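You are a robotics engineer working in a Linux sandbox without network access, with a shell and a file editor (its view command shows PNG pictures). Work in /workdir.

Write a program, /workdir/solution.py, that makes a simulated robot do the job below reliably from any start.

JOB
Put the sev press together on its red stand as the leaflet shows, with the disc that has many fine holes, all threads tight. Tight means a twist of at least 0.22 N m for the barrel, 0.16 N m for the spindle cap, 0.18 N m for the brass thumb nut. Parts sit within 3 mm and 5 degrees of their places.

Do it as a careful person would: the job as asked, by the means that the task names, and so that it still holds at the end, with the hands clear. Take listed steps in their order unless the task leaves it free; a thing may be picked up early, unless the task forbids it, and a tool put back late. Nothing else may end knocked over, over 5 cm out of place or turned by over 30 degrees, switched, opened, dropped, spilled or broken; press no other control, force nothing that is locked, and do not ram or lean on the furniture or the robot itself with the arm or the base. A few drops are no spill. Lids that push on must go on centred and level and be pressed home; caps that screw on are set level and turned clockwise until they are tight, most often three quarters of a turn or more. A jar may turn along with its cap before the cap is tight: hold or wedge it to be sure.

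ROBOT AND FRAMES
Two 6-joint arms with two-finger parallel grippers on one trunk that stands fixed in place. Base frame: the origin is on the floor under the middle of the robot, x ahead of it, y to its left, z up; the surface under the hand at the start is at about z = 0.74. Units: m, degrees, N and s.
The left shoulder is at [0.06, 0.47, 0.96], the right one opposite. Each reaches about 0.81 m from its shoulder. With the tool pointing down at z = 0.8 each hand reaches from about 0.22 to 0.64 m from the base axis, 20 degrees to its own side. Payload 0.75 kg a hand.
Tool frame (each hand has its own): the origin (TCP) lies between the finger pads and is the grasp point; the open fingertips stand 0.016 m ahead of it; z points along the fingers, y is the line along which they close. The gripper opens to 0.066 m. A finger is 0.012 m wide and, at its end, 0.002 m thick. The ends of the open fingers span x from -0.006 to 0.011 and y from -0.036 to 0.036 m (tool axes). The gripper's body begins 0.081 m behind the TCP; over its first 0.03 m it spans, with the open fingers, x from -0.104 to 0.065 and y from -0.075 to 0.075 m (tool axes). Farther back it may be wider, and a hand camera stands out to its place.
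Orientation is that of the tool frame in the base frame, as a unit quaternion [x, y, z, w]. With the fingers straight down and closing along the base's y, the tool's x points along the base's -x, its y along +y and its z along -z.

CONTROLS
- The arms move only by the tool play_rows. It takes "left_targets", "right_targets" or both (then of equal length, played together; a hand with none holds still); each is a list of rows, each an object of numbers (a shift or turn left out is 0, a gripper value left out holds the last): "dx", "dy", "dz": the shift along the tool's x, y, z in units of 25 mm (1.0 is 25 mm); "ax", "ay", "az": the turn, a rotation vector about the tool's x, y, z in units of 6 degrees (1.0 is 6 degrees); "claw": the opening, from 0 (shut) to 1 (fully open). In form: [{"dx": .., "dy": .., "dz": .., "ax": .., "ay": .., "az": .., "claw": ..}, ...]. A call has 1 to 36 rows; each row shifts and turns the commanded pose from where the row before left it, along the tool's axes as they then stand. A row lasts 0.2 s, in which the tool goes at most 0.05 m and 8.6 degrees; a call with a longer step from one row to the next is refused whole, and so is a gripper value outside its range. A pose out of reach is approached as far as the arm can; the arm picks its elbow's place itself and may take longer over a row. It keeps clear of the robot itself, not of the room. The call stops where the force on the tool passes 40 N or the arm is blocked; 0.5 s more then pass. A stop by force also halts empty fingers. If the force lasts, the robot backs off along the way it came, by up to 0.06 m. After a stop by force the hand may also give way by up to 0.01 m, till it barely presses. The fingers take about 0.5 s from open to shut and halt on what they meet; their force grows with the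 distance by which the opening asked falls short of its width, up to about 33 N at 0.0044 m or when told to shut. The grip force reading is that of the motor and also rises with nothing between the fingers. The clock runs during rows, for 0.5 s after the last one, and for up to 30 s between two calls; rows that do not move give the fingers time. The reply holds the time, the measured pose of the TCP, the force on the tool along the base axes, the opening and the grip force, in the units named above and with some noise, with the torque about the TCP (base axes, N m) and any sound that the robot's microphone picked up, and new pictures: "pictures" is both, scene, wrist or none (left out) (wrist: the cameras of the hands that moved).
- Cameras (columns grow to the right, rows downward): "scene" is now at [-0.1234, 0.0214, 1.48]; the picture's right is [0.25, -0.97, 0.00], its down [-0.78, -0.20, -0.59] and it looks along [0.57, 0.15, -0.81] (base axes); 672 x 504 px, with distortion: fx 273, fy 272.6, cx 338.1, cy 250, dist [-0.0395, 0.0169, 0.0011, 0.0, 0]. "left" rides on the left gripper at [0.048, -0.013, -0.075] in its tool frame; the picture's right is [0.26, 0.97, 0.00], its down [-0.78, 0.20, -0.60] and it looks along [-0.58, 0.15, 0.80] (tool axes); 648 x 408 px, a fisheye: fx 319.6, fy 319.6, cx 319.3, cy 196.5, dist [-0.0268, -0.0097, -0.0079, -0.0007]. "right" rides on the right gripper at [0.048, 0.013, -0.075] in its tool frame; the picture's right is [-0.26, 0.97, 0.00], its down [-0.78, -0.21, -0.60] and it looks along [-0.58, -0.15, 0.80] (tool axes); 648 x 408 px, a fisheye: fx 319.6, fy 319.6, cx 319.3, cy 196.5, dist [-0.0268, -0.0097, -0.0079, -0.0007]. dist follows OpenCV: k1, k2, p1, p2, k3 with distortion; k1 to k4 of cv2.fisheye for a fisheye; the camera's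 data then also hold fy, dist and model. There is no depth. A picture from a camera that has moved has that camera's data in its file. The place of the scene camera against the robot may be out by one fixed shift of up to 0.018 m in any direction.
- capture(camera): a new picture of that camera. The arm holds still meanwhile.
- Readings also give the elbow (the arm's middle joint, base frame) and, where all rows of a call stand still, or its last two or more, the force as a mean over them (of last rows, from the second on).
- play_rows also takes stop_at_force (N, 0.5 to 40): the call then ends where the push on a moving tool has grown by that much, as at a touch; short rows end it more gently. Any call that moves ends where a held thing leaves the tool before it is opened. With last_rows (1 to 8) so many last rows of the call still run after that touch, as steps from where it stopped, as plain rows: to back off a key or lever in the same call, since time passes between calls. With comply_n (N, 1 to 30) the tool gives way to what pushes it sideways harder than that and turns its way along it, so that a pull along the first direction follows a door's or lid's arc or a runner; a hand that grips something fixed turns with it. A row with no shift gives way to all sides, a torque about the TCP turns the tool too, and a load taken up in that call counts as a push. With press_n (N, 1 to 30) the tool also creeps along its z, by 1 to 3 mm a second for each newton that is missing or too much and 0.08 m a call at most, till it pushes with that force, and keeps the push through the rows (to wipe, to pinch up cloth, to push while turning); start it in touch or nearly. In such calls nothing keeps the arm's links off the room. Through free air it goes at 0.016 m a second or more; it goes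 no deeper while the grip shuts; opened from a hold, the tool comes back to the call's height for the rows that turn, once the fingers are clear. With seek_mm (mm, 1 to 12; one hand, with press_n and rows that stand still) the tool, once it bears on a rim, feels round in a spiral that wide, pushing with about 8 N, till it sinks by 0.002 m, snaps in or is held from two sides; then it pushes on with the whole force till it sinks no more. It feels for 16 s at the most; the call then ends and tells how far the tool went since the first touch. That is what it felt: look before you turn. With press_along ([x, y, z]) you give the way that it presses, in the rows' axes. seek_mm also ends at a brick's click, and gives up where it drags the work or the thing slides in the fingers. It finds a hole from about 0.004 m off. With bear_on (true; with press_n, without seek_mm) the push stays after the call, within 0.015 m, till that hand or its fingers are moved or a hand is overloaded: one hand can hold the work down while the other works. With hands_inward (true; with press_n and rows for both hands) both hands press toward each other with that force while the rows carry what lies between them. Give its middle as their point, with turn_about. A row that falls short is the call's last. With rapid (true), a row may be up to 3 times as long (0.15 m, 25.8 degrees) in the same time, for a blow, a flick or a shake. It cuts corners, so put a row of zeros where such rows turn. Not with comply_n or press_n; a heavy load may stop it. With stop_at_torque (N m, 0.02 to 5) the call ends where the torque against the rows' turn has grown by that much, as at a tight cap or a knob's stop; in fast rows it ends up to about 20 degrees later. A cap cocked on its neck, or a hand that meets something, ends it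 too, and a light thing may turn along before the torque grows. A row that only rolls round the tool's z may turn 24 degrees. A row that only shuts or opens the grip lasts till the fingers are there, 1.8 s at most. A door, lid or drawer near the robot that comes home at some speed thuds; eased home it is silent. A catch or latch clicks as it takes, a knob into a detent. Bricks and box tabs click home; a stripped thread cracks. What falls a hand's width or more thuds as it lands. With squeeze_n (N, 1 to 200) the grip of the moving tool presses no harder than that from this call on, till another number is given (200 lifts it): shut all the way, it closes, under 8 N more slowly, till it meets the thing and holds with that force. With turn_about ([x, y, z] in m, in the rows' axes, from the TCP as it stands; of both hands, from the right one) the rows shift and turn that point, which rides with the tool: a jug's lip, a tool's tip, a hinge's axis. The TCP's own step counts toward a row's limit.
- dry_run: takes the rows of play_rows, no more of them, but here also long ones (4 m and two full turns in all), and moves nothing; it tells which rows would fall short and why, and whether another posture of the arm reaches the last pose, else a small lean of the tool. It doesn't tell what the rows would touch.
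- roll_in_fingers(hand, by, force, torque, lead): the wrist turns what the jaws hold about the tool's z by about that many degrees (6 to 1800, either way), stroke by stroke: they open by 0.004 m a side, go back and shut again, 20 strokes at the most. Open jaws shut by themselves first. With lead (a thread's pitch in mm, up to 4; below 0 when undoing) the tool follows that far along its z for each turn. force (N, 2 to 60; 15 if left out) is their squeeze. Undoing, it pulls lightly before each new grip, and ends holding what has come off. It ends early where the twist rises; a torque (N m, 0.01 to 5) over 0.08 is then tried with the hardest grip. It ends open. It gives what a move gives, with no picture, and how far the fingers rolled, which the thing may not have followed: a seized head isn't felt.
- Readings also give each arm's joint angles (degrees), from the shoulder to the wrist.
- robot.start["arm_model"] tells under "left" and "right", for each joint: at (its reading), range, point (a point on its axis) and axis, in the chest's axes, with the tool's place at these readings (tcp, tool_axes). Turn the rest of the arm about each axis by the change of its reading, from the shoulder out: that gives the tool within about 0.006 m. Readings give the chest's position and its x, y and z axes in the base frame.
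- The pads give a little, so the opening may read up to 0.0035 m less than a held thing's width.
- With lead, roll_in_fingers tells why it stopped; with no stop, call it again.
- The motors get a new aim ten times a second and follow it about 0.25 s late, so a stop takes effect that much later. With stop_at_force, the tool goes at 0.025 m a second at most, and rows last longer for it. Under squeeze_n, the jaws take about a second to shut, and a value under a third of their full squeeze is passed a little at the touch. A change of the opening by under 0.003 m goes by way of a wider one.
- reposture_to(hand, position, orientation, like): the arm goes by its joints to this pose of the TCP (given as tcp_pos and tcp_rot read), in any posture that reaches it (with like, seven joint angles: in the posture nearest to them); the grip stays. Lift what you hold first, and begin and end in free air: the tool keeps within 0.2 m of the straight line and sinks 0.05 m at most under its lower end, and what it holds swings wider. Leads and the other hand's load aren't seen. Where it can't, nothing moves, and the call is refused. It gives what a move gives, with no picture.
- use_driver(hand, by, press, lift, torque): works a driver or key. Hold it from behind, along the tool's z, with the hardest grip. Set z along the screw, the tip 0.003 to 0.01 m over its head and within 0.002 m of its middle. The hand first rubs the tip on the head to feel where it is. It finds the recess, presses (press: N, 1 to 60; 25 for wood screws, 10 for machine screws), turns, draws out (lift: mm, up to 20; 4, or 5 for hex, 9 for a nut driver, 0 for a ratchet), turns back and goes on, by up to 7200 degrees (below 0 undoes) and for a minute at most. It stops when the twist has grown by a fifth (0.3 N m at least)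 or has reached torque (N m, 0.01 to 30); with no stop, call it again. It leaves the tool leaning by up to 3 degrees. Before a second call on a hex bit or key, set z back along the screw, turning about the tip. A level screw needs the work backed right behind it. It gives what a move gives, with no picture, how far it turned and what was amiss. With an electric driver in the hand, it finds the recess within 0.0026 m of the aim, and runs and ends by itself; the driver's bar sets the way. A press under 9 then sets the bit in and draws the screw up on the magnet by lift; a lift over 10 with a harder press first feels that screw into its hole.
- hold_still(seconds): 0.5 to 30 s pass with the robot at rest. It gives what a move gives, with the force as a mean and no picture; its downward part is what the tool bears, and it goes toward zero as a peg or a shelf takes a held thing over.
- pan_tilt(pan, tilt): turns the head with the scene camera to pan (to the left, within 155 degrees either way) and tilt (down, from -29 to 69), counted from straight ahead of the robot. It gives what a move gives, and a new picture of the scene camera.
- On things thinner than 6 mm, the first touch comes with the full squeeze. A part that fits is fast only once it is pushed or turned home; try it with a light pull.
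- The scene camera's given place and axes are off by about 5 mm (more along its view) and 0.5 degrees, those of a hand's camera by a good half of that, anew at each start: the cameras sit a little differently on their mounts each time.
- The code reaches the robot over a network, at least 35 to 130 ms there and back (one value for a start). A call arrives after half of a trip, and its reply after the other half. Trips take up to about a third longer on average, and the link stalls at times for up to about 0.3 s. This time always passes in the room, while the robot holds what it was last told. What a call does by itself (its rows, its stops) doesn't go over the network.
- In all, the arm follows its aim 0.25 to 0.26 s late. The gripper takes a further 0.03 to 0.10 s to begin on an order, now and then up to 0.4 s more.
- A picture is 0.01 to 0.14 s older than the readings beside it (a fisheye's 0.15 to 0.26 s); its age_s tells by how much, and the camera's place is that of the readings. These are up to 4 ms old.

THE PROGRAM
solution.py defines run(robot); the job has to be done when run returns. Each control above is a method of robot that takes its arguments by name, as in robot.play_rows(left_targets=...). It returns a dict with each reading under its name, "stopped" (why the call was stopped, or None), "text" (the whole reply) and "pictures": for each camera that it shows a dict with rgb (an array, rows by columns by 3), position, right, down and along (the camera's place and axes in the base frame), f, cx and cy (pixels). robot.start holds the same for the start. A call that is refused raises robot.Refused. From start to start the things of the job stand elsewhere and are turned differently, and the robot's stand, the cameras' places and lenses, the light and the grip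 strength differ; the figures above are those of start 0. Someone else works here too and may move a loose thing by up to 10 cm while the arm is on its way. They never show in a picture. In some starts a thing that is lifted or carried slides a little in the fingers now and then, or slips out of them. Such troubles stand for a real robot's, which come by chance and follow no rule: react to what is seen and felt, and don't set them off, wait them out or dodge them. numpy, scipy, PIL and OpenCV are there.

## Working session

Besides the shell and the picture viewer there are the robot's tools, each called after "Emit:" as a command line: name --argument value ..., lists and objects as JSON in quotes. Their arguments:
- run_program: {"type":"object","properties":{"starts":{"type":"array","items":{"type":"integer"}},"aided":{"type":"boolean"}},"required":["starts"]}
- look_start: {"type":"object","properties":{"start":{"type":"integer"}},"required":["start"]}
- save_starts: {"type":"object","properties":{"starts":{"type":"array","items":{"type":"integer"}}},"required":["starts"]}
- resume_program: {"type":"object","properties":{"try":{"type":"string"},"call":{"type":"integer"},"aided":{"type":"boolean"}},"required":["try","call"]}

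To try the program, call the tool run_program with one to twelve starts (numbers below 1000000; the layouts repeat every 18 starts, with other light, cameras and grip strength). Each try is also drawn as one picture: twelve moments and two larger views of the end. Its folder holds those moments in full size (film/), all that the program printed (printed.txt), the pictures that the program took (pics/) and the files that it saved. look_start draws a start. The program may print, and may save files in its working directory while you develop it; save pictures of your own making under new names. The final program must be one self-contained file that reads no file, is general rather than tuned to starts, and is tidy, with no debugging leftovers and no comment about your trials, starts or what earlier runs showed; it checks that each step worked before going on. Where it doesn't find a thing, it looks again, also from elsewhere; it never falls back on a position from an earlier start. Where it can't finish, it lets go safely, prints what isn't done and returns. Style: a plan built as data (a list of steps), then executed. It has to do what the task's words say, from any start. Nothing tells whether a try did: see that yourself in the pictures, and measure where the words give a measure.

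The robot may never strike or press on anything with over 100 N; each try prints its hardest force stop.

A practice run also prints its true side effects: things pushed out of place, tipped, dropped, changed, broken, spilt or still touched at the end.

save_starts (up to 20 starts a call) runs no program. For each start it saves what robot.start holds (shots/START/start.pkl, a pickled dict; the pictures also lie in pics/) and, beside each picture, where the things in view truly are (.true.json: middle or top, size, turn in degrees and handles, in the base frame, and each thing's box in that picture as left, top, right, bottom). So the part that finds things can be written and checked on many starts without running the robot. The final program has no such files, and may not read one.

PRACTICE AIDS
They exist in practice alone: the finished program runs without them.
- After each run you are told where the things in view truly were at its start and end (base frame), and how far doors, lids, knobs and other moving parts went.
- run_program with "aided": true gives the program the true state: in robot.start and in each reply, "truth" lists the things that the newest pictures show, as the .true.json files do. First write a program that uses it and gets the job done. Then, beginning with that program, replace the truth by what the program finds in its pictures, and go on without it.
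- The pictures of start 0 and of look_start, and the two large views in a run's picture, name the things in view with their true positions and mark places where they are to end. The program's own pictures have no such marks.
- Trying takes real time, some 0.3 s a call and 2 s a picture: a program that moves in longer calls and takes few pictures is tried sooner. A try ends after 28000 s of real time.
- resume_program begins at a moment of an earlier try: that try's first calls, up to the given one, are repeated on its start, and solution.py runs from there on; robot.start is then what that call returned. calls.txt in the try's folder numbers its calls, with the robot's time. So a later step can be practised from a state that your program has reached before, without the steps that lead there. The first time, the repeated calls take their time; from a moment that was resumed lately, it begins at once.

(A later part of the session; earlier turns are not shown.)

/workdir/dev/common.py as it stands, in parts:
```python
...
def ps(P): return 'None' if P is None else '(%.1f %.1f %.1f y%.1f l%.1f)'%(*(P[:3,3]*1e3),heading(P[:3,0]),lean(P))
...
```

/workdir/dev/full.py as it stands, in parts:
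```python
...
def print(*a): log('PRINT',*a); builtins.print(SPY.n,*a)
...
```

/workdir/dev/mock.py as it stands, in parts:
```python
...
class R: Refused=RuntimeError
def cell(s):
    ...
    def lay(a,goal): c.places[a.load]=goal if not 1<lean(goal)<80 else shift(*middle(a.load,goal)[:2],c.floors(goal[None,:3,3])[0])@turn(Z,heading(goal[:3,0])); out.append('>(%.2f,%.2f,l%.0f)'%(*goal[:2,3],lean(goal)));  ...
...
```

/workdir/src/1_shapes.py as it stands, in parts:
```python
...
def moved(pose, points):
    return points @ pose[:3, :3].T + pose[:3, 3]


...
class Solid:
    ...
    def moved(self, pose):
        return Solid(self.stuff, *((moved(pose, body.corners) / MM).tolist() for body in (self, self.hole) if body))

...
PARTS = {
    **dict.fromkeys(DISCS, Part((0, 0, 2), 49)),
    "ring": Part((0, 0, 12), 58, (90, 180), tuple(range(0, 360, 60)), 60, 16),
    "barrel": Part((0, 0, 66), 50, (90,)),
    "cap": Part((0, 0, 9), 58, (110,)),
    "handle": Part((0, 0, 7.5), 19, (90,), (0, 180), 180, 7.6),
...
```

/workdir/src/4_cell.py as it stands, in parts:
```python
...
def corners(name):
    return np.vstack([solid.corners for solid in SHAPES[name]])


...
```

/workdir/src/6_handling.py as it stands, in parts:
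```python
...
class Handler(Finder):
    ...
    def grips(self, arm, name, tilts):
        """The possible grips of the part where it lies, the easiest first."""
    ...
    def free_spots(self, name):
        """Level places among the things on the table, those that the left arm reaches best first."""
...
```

```bash
cd /workdir && cat src/7_mounting.py src/8_plan.py; cat dev/hook.py dev/full.py dev/mock.py dev/L.py dev/common.py
```

```text
# ---------------------------------------------------------------- mounting

class Fitter(Handler):
    """Mounts the parts on the stand, with the left hand."""

    def seat(self, step, yaw=0.0):
        return self.places["stand"] @ shift(z=step.seat * MM) @ turn(Z, yaw)

    # ---- the pan

    def way_in(self, step, hold):
        """The effort of the easiest way for the pan to slide in, and the poses along it, relative to its seat."""
        arm, offers = self.left, [(np.inf, [])]
        for side, yaw, height in product((0, -35, 35), (0, -30, 30, -60, 60, -85, 85), (12, 20)):
            way = [shift(side * MM * out ** 2, -y * MM, height * MM) @ turn(Z, yaw * out)
                   for y, out in ((106, 1), (85, 0.9), (60, 0.65), (30, 0.3), (5, 0))]
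            poses = [self.seat(step) @ pose for pose in [shift(z=0.07) @ way[0], *way]]
            free = self.clearance(np.vstack([moved(pose, part_points("pan")) for pose in poses]), ["pan", "stand"])
            if free > 6 * MM and all(stretch(arm, pose @ inv(hold)) < 0.9 for pose in poses):
                cost = abs(side) / 100 + abs(yaw) / 100 + height / 40 + 0.012 / free
                if cost < min(offer[0] for offer in offers):
                    offers.append((cost + max(self.effort(arm, pose @ inv(hold), 0.02, ["pan"]) for pose in poses), way))
        return min(offers, key=lambda offer: offer[0])

    def slide_in(self, step):
        arm = self.left
        self.fetch("pan", lambda hold: self.way_in(step, hold)[0])
        way = self.way_in(step, arm.hold)[1]
        if not way:
            raise Trouble("the pan has no way in")

        def tool(pose):
            return self.seat(step) @ pose @ inv(arm.hold)

        self.approach(step, lambda: tool(shift(z=0.065) @ way[0]))
        arm.slide(tool(way[0]), rest=2)
        self.align(step)
        passed = []
        try:
            for pose in way[1:]:
                passed.append(arm.pose())
                if arm.slide(tool(pose), 0.008, rest=2):
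                    raise Trouble("the pan is stuck on its way in")
                self.align(step)
            arm.settle(tool(shift(z=5 * MM)), 0.7 * MM)
            self.advance(arm, tool(np.eye(4)), Z, (2, 0, -1.5))
        except Trouble:
            for pose in reversed(passed):
                arm.slide(pose)
            raise
        self.release(arm)
        self.withdraw(arm, 0.06)

    # ---- parts that come from above

    def align(self, step):
        """One look at the load and the press together; False if the press isn't where it was."""
        return self.find_press([self.check_load(self.left)], (step.seat + step.entry) * MM, 10 * MM)

    def approach(self, step, tool):
        """Carries the part to the pose that the function gives, and follows the press if it has been moved."""
        for _ in range(3):
            self.travel(self.left, tool(), rest=2)
            view, height = self.check_load(self.left), (step.seat + step.entry) * MM
            if self.find_press([view], height, 10 * MM) or not self.find_press([view], height, 0.1):
                return

    def from_above(self, step, hold, yaws):
        """The effort and the turn with which a part in this hold is best brought to its seat."""
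        offers = []
        for yaw in yaws:
            tool = shift(z=step.entry * MM) @ self.seat(step, yaw) @ inv(hold)
            if stretch(self.left, shift(z=0.03) @ tool) < 0.9:
                offers.append((self.effort(self.left, tool, PARTS[step.part].width * MM, [step.part]), yaw))
        return min(offers, default=(np.inf, 0))

    def bring_over(self, step, choose):
        """Fetches the part and holds it just over its entry, turned as the function chooses; returns that turn."""
        arm = self.left
        self.fetch(step.part, lambda hold: choose(hold)[0])
        effort, yaw = choose(arm.hold)[:2]
        if effort == np.inf:
            raise Trouble(f"the {step.part} sits badly in the fingers")

        def tool(height):
            return shift(z=(step.entry + height) * MM) @ self.seat(step, yaw) @ inv(arm.hold)

        self.approach(step, lambda: tool(25))
        arm.slide(tool(9), rest=2)
        self.align(step)
        arm.settle(tool(4), 0.5 * MM)
        return yaw

    def touch_down(self, step, yaw, home, twists=(0,)):
        """Lowers the part, and tries round about where it catches, till it is within home (mm) of its seat."""
        arm = self.left
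        around = [turn(Z, bearing) @ shift(radius * MM) @ turn(Z, -bearing)
                  for radius, apart in ((0, 360), (1.1, 72), (2.2, 45)) for bearing in range(0, 360, apart)]
        for offset, twist in product(around, twists):
            tool = self.seat(step, yaw + twist) @ offset @ inv(arm.hold)
            height = between(tool, arm.pose())[2] / MM + 2.5 * (arm.push() > TOUCH)
            arm.settle(shift(z=height * MM) @ tool, 0.5 * MM, 5)
            if self.advance(arm, tool, Z, np.arange(height - 1.8, -6, -1.8)) < home:
                self.feel_load(arm)
                return
        arm.slide(shift(z=0.04) @ arm.pose())
        raise Trouble(f"the {step.part} doesn't go in")

    def lay_in(self, step):
        yaw = self.bring_over(step, lambda hold: self.from_above(step, hold, range(0, 360, 60)))
        self.touch_down(step, yaw, 3)
        self.release(self.left)
        self.withdraw(self.left, 0.04)

    def key_on(self, step):
        square = wrapped(heading((inv(self.places["stand"]) @ self.places["cap"])[:3, 0]), 90)
        yaw = self.bring_over(step, lambda hold: self.from_above(step, hold, square + np.arange(0, 360, 90)))
        self.touch_down(step, yaw, 3.5, (0, -10, 10))
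        self.release(self.left)
        self.withdraw(self.left, 0.04)

    def drop_in(self, step):
        """Lets go of a part in a hole that is too narrow for the fingers to follow it to the bottom."""
        arm = self.left
        yaw = self.bring_over(step, lambda hold: self.from_above(step, hold, range(0, 360, 20)))
        tool = self.seat(step, yaw) @ inv(arm.hold)
        hand = moved(tool, hand_points(round(arm.width / MM) + 5))
        heights = takewhile(lambda height: self.clearance(hand + height * MM * Z) > 1.5 * MM, np.arange(step.entry + 9, 0, -0.5))
        lowest = min(heights, default=step.entry + 9)
        if self.advance(arm, tool, Z, [*np.arange(step.entry, lowest, -4), lowest]) > lowest + 4:
            arm.slide(shift(z=0.05) @ arm.pose())
            raise Trouble(f"the {step.part} doesn't go in")
        self.feel_load(arm)
        self.release(arm, 5 * MM)
        arm.slide(shift(z=0.04) @ arm.pose(), 0.008)
        arm.grip(OPEN)

    # ---- threads

    def stroke(self, step, hold):
        """The effort, first turn and length of the longest clockwise stroke that the arm can give a part in this hold."""
        arm, runs, last = self.left, [[]], None
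        for yaw in range(720, 0, -15):
            tool = shift(z=step.entry * MM) @ self.seat(step, yaw) @ inv(hold)
            joints = arm.chain.posture(tool) if stretch(arm, shift(z=0.025) @ tool) < 0.85 else None
            if joints is not None and self.room(arm, joints, OPEN, [step.part, "stand", *self.mounted]) < 15 * MM:
                joints = None
            if joints is None or last is None or np.abs(joints - last).max() > 40 * DEG:
                runs.append([])
            runs[-1].append(yaw)
            last = joints
        run = max(runs, key=len)
        length = min(run[0] - run[-1], 300 / (1 + lean(hold @ DOWN) / 18))
        return (150 / length if length > 50 else np.inf), (run[0] + run[-1] + length) / 2, length

    def screw_on(self, step):
        yaw = self.bring_over(step, lambda hold: self.stroke(step, hold))
        self.touch_down(step, yaw, step.entry - 1)
        try:
            self.tighten(step)
        finally:
            if self.left.load:
                self.release(self.left)
            self.withdraw(self.left, tallness(step.part))

    def tighten(self, step):
        """Turns the part, stroke by stroke, till the twist stops the hand twice at the same place."""
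        arm, name, turned, stopped_at = self.left, step.part, 0, -np.inf
        _, first, length = self.stroke(step, arm.hold)
        while turned < step.turns * 360 + 900:
            done = 0
            while done < length - 10:
                by, stopped = self.twist(step, min(60, length - done))
                done, turned = done + by, turned + by
                if stopped and turned - stopped_at < 20:
                    return
                stopped_at = turned if stopped else stopped_at
            self.release(arm)
            hold, rise = arm.hold, shift(z=between(self.seat(step), self.places[name])[2] + 0.5 * MM)
            arm.trace([rise @ self.seat(step, yaw) @ inv(hold) for yaw in np.linspace(first - done, first, int(done / 8) + 2)],
                      rest=2)
            self.places[name] = rise @ self.seat(step, first)
            self.mounted.append(name)
            self.find_press([arm.look()], step.seat * MM + PARTS[name].pinch[2] * MM, 6 * MM)
            self.mounted.remove(name)
            arm.settle(self.places[name] @ inv(hold), 0.7 * MM, 5)
            self.shut_on(arm, name, PARTS[name].width * MM)
        raise Trouble(f"the {name} doesn't get tight")

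    def twist(self, step, by):
        """Turns the held part clockwise under a light push; returns how far, and whether the twist stopped it."""
        arm = self.left
        pose = inv(self.seat(step)) @ arm.pose() @ arm.hold
        yaw, height = heading(pose[:3, 0]), pose[2, 3] + np.clip((arm.push() - 7) / 6, -0.7, 0.7) * MM
        stopped = arm.trace([shift(z=height) @ self.seat(step, yaw - part) @ inv(arm.hold)
                             for part in np.linspace(0, by, int(by / 5) + 1)[1:]], stop_at_torque=step.twist + 0.07)
        self.feel_load(arm)
        return wrapped(yaw - heading((inv(self.seat(step)) @ arm.pose() @ arm.hold)[:3, 0])), stopped

    # ---- checking

    def inspect(self, step):
        """Looks at the press from two sides; True if the part sits in its place."""
        name = step.part
        yaw = heading((inv(self.seat(step)) @ self.places[name])[:3, 0])
        top = step.seat * MM + extent(name)[1][2]
        views = self.close_views(moved(self.places["stand"], (top - 0.01) * Z), step.slant, 0.15, self.left)
        others = [(SHAPES[name], self.seat(step, yaw))]
        if not any(self.find_press(views, top, radius, others) for radius in (0.015, 0.1)):
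            raise Trouble("the press is not to be seen")
        self.places[name] = self.seat(step, yaw)
        return True

    def carry_out(self, step):
        """Does the step and checks it, beginning anew after any trouble."""
        for _ in range(8):
            try:
                for arm in self.arms:
                    self.let_go(arm)
                step.mount(self, step)
                if self.inspect(step):
                    self.mounted.append(step.part)
                    return
                print(f"The {step.part} doesn't sit right; trying again.")
            except (Trouble, self.robot.Refused) as trouble:
                print(f"Trouble: {trouble}; trying again.")
        raise Trouble(f"the {step.part} could not be mounted")

    def get_ready(self):
        for _ in range(3):
            with suppress(Trouble):
                self.find_furnishings()
                if self.calibrate():
                    self.survey()
                    return
        raise Trouble("the stand can't be made out")

# ---------------------------------------------------------------- the plan

@dataclass(frozen=True)
class Step:
    """One picture of the leaflet."""
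    part: str
    mount: Callable
    seat: float        # mm from the stand's foot to the part's foot
    entry: float       # mm over its seat at which the part begins to go in
    slant: float = 35  # degrees from the vertical at which it is looked at afterwards
    turns: float = 0   # of its thread
    twist: float = 0   # N m that make it tight


PLAN = [
    Step("pan", Fitter.slide_in, seat=8, entry=0),
    Step("ring", Fitter.lay_in, seat=66, entry=6),
    Step("disc", Fitter.drop_in, seat=70, entry=14, slant=20),
    Step("barrel", Fitter.screw_on, seat=72, entry=10, turns=3, twist=0.22),
    Step("piston", Fitter.drop_in, seat=72, entry=88, slant=8),
    Step("cap", Fitter.screw_on, seat=148, entry=12, turns=3, twist=0.16),
    Step("handle", Fitter.key_on, seat=214.8, entry=17),
    Step("nut", Fitter.screw_on, seat=225.6, entry=10, turns=3, twist=0.18),
]


def run(robot):
    fitter = Fitter(robot)
    try:
        fitter.get_ready()
        for step in PLAN:
            fitter.carry_out(step)
        print("The sev press is put together.")
    except (Trouble, robot.Refused) as trouble:
        missing = [step.part for step in PLAN if step.part not in fitter.mounted]
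        print(f"Giving up: {trouble}. Not mounted: {', '.join(missing)}.")
    for arm in fitter.arms:
        with suppress(Trouble, robot.Refused):
            fitter.let_go(arm)
            fitter.park(arm)
import pickle,time,traceback,os
np.set_printoptions(precision=4, suppress=True, linewidth=200)
cv2.setNumThreads(1)
import ctypes
    for _n in ('openblas_set_num_threads','scipy_openblas_set_num_threads64_','scipy_openblas_set_num_threads','openblas_set_num_threads64_'):
        try: getattr(ctypes.CDLL(_l),_n)(1)
        except Exception: pass
class Spy:
    def __init__(s,r):
        s._r=r; s.start=r.start; s.Refused=r.Refused; s.n=0; s.truth={t['name']:t for t in r.start.get('truth',[])}; s.calls=[]; s.t=0
    def __getattr__(s,k):
        f=getattr(s._r,k)
        def g(**a):
            s.n+=1; t0=time.time(); o=f(**a); REAL[k]=REAL.get(k,0)+np.array([1,time.time()-t0])
            for t in o.get('truth') or []: s.truth[t['name']]=t
            s.t=o.get('time_s',s.t)
            s.calls.append((s.n,k,a,{k:v for k,v in o.items() if k not in('pictures',)}))
            if o.get('stopped'): log('  stopped:',o['stopped'])
            for key in o:
                if key not in s.start and key not in('taken','stopped','text','truth') and 'mean force' not in key and 'allow' not in key and 'stop' not in key: log('  +',key,o[key])
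            return o
        return g
SPY=None; REAL={}; VIEWS=[]; T0=time.time()
def log(*a):
    with open('log.txt','a') as f: print('%d %.0fs'%(SPY.n,SPY.t),*a,file=f)
def tp(k): return tpose(list(SPY.truth.values()),k)
_vi=View.__init__
def _init(s,shot):
    _vi(s,shot); s.rec=dict(shot=dict(shot,rgb=cv2.imencode('.png',shot['rgb'])[1]),n=SPY.n if SPY else 0,truth=list(SPY.truth.values()) if SPY else None); VIEWS.append(s.rec)
View.__init__=_init
_pl=Arm.placed
def _placed(s,v):
    _pl(s,v); v.rec.update(place=v.place,side=s.side,mount=s.mount)
    if 'width' not in v.rec: v.rec.update(width=s.reading('width'),load=s.load,hold=s.hold)
    return v
Arm.placed=_placed
_ov=Cell.overview
def _overview(s,*a,**k):
    v=_ov(s,*a,**k); v.rec.update(place=v.place,side='scene'); return v
Cell.overview=_overview
def state(c): return dict(arms=[{k:v for k,v in a.__dict__.items() if k not in('robot','readings','chain')} for a in c.arms],model=c.readings['arm_model'],cell={k:v for k,v in c.__dict__.items() if k not in('robot','readings','arms','left','right','views')})
STATES={}
def mark(c,tag):
    STATES[tag]=STATES[SPY.n]=pickle.loads(pickle.dumps(state(c))); log('MARK',tag)
def restore(robot,path,tag,cls):
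    st=pickle.load(open(f'/workdir/runs/{path}/states.pkl','rb'))[tag]
    robot.start=dict(robot.start); robot.start.update(robot.hold_still(seconds=0.5)); robot.start['arm_model']=st['model']
    robot.start['pictures']=pickle.load(open('/workdir/shots/0/start.pkl','rb'))['pictures']
    c=cls(robot); c.__dict__.update(st['cell'])
    for a,d in zip(c.arms,st['arms']): a.__dict__.update(d)
    return c
def devrun(body):
    def run(robot):
        global SPY
        SPY=Spy(robot)
        try: body(SPY)
        except Exception: log(traceback.format_exc()); print(traceback.format_exc()[-600:])
        log('END cpu %.0f real %.0f'%(time.process_time(),time.time()-T0),{k:v.round().tolist() for k,v in REAL.items()})
        pickle.dump(VIEWS,open('views.pkl','wb')); pickle.dump(STATES,open('states.pkl','wb')); pickle.dump(SPY.calls,open('calls.pkl','wb'))
    return run
import builtins
def TP(k):
    k={'spare disc':'slit','other spare disc':'star'}.get(k,k)
    return tp(k)
def trel(k):
    if tp('stand') is None or TP(k) is None: return '?'
    return ps(inv(tp('stand'))@TP(k))[:-6]+' t%s)'%SPY.truth[NAMES.get(k,'slit disc')].get('tilt')
def mrel(c,P): return ps(inv(c.places['stand'])@P)
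def wrap(cls,name,after=None,before=None):
    f=getattr(cls,name)
    def g(s,*a,**k):
        b=before(s,*a,**k) if before else None; t=time.process_time()
        try: r=f(s,*a,**k)
        finally: CPU[name]=CPU.get(name,0)+time.process_time()-t
        if after: after(s,r,b,*a,**k)
        return r
    setattr(cls,name,g)
CPU={}; LAST={}
_search=search
def search(*a,**k): LAST['f']=r=_search(*a,**k); return r
def note(views,name,pose):
    for v in views: v.rec.setdefault('items',[]).append((name,pose))
def print(*a): log('PRINT',*a); builtins.print(SPY.n,*a)
wrap(Cell,'calibrate',lambda c,r,b:(log('CAL',r,[(a.offsets/DEG).round(1) for a in c.arms],ds(tp('stand'),c.places['stand'])),mark(c,'cal0')))
wrap(Finder,'survey',lambda c,r,b:b and (log('SURVEY',[k for k in PARTS if k not in c.places],' '.join(k+ds(c.places['stand']@inv(tp('stand'))@TP(k),p)[:-1].split('|')[0] for k,p in c.places.items() if TP(k) is not None)),mark(c,'cal')),lambda c:not PARTS.keys()<=c.places.keys())
wrap(Finder,'seek',lambda c,r,b,name,views,tiles,*a:(log('seek',name,len(views),len(tiles),'%.2f/%.0f'%(r.share,r.evidence),mrel(c,r.pose),'true',trel(name)),len(views)<4 and note(views,name,r.pose)))
wrap(Finder,'confirm',lambda c,r,b,name,v:(log('confirm',name,'%.2f'%LAST['f'].share,ds(b,c.places[name])),note([v],name,c.places[name])),lambda c,name,v:c.places[name])
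wrap(Finder,'put_down',lambda c,r,b,name,p:norm(between(b,p)[:2])>.008 and log('MOVED',name,ds(b,p)),lambda c,name,p:c.places[name])
wrap(Finder,'find_press',lambda c,r,b,views,h,rad,o=():(log('press',len(views),rad,'%.2f/%.0f'%(LAST['f'].share,LAST['f'].due),ds(b@shift(z=h),LAST['f'].pose),'true',ps(tp('stand'))),[note(views,k,LAST['f'].pose@shift(z=-h)@inv(c.places['stand'])@c.places[k]) for k in ['stand',*c.mounted]]),lambda c,*a:c.places['stand'])
wrap(Handler,'pick',None,lambda c,g:log('PICK',g.arm.side,g.name,'tilt',g.tilt,'eff %.2f'%g.effort,'open %.0f'%(g.opening*1e3),ps(c.places[g.name])))
def _cl(c,v,h,a):
    P=v.place@inv(a.mount)@a.hold; note([v],a.load,P)
    log('inhand',a.load,ds(h,a.hold),'%.2f'%support([v],SHAPES[a.load],P),mrel(c,P),'true',trel(a.load),'w',a.reading('width'))
wrap(Handler,'check_load',_cl,lambda c,a:a.hold)
wrap(Handler,'advance',lambda c,r,b,a,tool,*x:log('advance left %.1f'%r,ds(tool,a.pose()),'P %.1f'%a.push(),trel(a.load) if a.load else ''))
wrap(Handler,'lay_down',None,lambda c,a,g:log('LAY',a.side,a.load,ps(g)))
wrap(Fitter,'twist',lambda c,r,b,step,by:log('twist %.0f'%r[0],bool(r[1]),mrel(c,c.left.pose()@c.left.hold),'P %.1f'%c.left.push(),'Tz',c.left.reading('torque')[2],'true',trel(step.part),ps(tp('stand'))))
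wrap(Fitter,'inspect',lambda c,r,b,step:log('INSPECT',step.part,r,mrel(c,c.places[step.part]) if step.part in c.places else None,'true',trel(step.part)))
wrap(Fitter,'carry_out',lambda c,r,b,step:mark(c,step.part))
for _n in ('way_in','stroke','best_laying','grips','review','travel','from_above'): wrap(Fitter,_n)
_run=run
@devrun
def run(robot):
    try: _run(robot)
    finally:
"""offline planning check with true layouts"""
exec(open('/workdir/dev/L.py').read())
class R: Refused=RuntimeError
def cell(s):
    r=R(); r.start=pickle.load(open(f'/workdir/shots/{s}/start.pkl','rb')); c=Fitter(r); T=[]
    for f in glob.glob(f'/workdir/shots/{s}/pics/*.true.json'):
        t=json.load(open(f)); T+=t if isinstance(t,list) else t['things']
    for run in glob.glob(f'/workdir/runs/011_start{s+18}'): T+=recs(run.split('/')[-1])[-3]['truth']
    for k in SHAPES:
        j={'spare disc':'slit','other spare disc':'star'}.get(k,k); p=tpose(T,j)
        if p is not None:
            t=[t for t in T if t['name']==NAMES[j]][0]
            if t['tilt']>45: p=p@next(rests(k,[180 if t['tilt']>150 else 90]))
            elif t['tilt']: p[2,3]=t['centre'][2]-.007
            c.places[k]=p
    return c
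if __name__=='__main__':
  for s in map(int,sys.argv[1:]):
    c=cell(s); out=[]; t0=time.process_time()
    def pick(g): out.append(f'{g.arm.side[0].upper()}{g.tilt}/{g.effort:.1f}'); g.arm.load,g.arm.hold=g.name,g.hold; c.places.pop(g.name)
    def lay(a,goal): c.places[a.load]=goal if not 1<lean(goal)<80 else shift(*middle(a.load,goal)[:2],c.floors(goal[None,:3,3])[0])@turn(Z,heading(goal[:3,0])); out.append('>(%.2f,%.2f,l%.0f)'%(*goal[:2,3],lean(goal))); a.load=None
    c.pick=pick; c.lay_down=lay; c.locate=lambda n:None
    for st in PLAN:
        out.append('| '+st.part)
        f={'pan':lambda h:c.way_in(st,h),'ring':lambda h:c.from_above(st,h,range(0,360,60)),'handle':lambda h:c.from_above(st,h,range(0,360,90))}.get(st.part,(lambda h:c.stroke(st,h)) if st.twist else (lambda h:c.from_above(st,h,range(0,360,20))))
        try:
            c.fetch(st.part,lambda h:f(h)[0]); r=f(c.left.hold); out.append('=%.1f'%r[0]+(' %.0f'%r[2] if st.twist else ' w%.0f,%.0f'%(r[1][0][0,3]*1e3,heading(r[1][0][:3,0])) if st.part=='pan' else ''))
        except Trouble as e: out.append('FAIL '+str(e))
        c.left.load=None; c.places[st.part]=c.seat(st); c.mounted.append(st.part)
    print(s,'%.0fs'%(time.process_time()-t0),'' if 'leaflet' in c.places else 'noleaf',' '.join(out).replace('0.','.'),flush=True)
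"""dev: load the sources as one module"""
import glob,sys,types,pickle,json,time
sys.path.insert(0,'/workdir/dev')
for _f in sorted(glob.glob('/workdir/src/[0-9]_*.py')): exec(compile(open(_f).read(),_f,'exec'))
from mont import mont
np.set_printoptions(precision=4, suppress=True, linewidth=200)
exec(open('/workdir/dev/common.py').read())
def loadview(r):
    v=View(dict(r['shot'],rgb=cv2.imdecode(r['shot']['rgb'],1))); v.rec=r; v.n=r['n']
    if 'place' in r: v.place=r['place']
    if 'mount' in r:
        v.riders=[(fingers(round(r['width']/MM,1)),inv(r['mount']))]
        if r['load']: v.riders.append((SHAPES[r['load']],inv(r['mount'])@r['hold']))
    return v
def recs(run): return [r for r in pickle.load(open(f'/workdir/runs/{run}/views.pkl','rb')) if 'place' in r]
NAMES={'stand':'press stand','pan':'catch pan','ring':'six-sided ring','disc':'fine-holed disc','barrel':'barrel','piston':'piston','cap':'spindle cap','handle':'cross handle','nut':'brass thumb nut','leaflet':'leaflet','grey tray':'grey tray','green tray':'green tray','slit':'slit disc','star':'star disc'}
def tpose(truth,k):
    t=[t for t in truth if t['name']==NAMES[k]]
    if not t: return None
    t=t[0]; P=shift(*t['centre'][:2],t['foot_top_z'][0])@turn(Z,t['yaw'])
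    if k=='pan': P=P@shift(y=.0235)
    return P
def draw(view,items,sc=2,crop=None,text=None,others=()):
    im=cv2.resize(np.clip(view.rgb,0,255).astype(np.uint8)[:,:,::-1],None,fx=sc,fy=sc,interpolation=cv2.INTER_CUBIC)
    C=[]
    for shape,pose in items:
        o=view.outline(shape,pose,others)
        if not o: C.append(view.project(pose[:3,3])[None]); continue
        view.match(o,3); C.append(o.pixels)
        for p,off,w in zip(o.pixels,o.misses,o.strengths):
            cv2.circle(im,tuple((((p+.5)*sc-.5)*16).astype(int)),14,(0,255,0) if abs(off)<1 and w>0.03 else (255,0,255),-1,cv2.LINE_AA,4)
    if crop:
        c=C[0]; c=(c.min(0)+c.max(0))/2*sc
        im=cv2.getRectSubPix(im,crop,tuple(map(float,np.clip(c.round(),0,np.array(im.shape[1::-1])-1))))
    im=im[::-1,::-1].copy() if view.fisheye else im
    if text: cv2.putText(im,text,(3,13),0,0.45,(0,0,0),3); cv2.putText(im,text,(3,13),0,0.45,(0,255,255),1)
    return im
def ps(P): return 'None' if P is None else '(%.1f %.1f %.1f y%.1f l%.1f)'%(*(P[:3,3]*1e3),heading(P[:3,0]),lean(P))
def ds(a,b):
    if a is None or b is None: return 'None'
    e=between(a,b); return '[%.1f %.1f %.1f | %.1f %.1f %.1f]'%(*(e[:3]*1e3),*(e[3:]/DEG))
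def support(views,shape,pose,others=()): return sighting(views,shape,pose,others).share
```

View /workdir/start0/pics/000_scene.png

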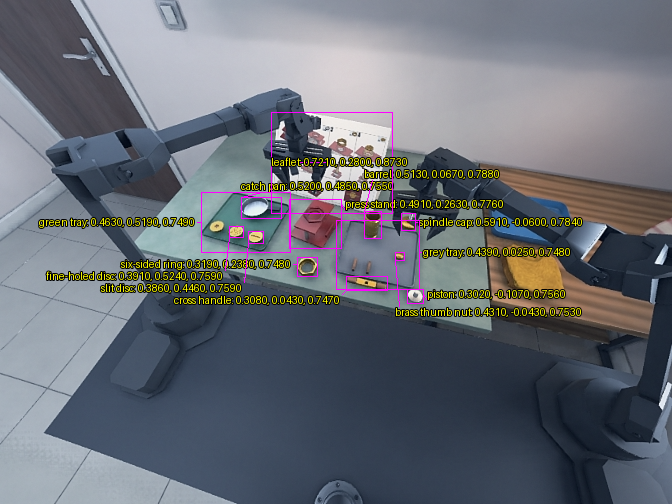

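```bash
cd /workdir && export OPENBLAS_NUM_THREADS=1 && cat > dev/m2.py <<'E'
__name__='x'
exec(open('/workdir/dev/mock.py').read())
for s,name in ((0,'cap'),(13,'cap'),(13,'barrel'),(10,'handle')):
    c=cell(s)
    print(s,name,ps(c.places[name]))
    for arm in c.arms:
        g=c.grips(arm,name,(-46,*range(-40,41,10),46))
        print(arm.side,len(g),[(x.tilt,round(x.effort,1)) for x in g[:8]])
    sp=c.free_spots(name); print(len(sp))
E
python3 dev/m2.py
```

```text
0 cap (591.0 -60.0 740.0 y-177.0 l0.0)
left 0 []
right 12 [(-30, np.float64(0.9)), (-30, np.float64(1.0)), (-40, np.float64(1.0)), (-30, np.float64(1.1)), (40, np.float64(1.3)), (-40, np.float64(1.3)), (-46, np.float64(1.7)), (40, np.float64(1.9))]
114
13 cap (625.0 -130.0 740.0 y-96.0 l0.0)
left 0 []
right 15 [(-30, np.float64(0.7)), (-30, np.float64(0.7)), (-30, np.float64(0.8)), (-30, np.float64(0.9)), (-40, np.float64(1.0)), (-40, np.float64(1.0)), (40, np.float64(1.2)), (40, np.float64(1.2))]
128
13 barrel (438.0 -245.0 740.0 y-65.0 l0.0)
left 0 []
right 207 [(0, np.float64(0.0)), (0, np.float64(0.0)), (0, np.float64(0.0)), (0, np.float64(0.0)), (0, np.float64(0.0)), (0, np.float64(0.0)), (0, np.float64(0.0)), (0, np.float64(0.0))]
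128
10 handle (550.0 70.0 748.0 y-103.0 l0.0)
left 0 []
right 0 []
135
```

```bash
cd /workdir && export OPENBLAS_NUM_THREADS=1 && cat > dev/m2.py <<'E'
__name__='x'
exec(open('/workdir/dev/mock.py').read())
ims=[]
for s in range(18):
    c=cell(s)
    im=np.full((330,560,3),255,np.uint8)
    P=lambda p:(int((0.72-p[1])*500),int((0.8-p[0])*500))
    for k,p in c.places.items():
        h=cv2.convexHull(np.array([P(q) for q in moved(p,corners(k))]))
        cv2.polylines(im,[h],True,(0,0,0) if k in PARTS else (160,160,160),1)
        if k in PARTS: cv2.putText(im,k[:3],P(p[:3,3]+(0,.02,0)),0,.35,(200,0,0))
    cv2.line(im,P(c.places['stand'][:3,3]),P(moved(c.places['stand'],-.12*Y)),(0,0,255))
    for q in c.free_spots('cap'): cv2.circle(im,P(q),1,(0,160,0),-1)
    for a in c.arms: cv2.circle(im,P(a.chain.shoulder),int(.56*500),(0,200,255))
    cv2.putText(im,str(s),(5,20),0,.7,(0,0,0))
    ims.append(im)
cv2.imwrite('/tmp/lay.png',np.vstack([np.hstack(ims[i:i+3]) for i in range(0,18,3)]))
E
python3 dev/m2.py
```

```text
(no output)
```

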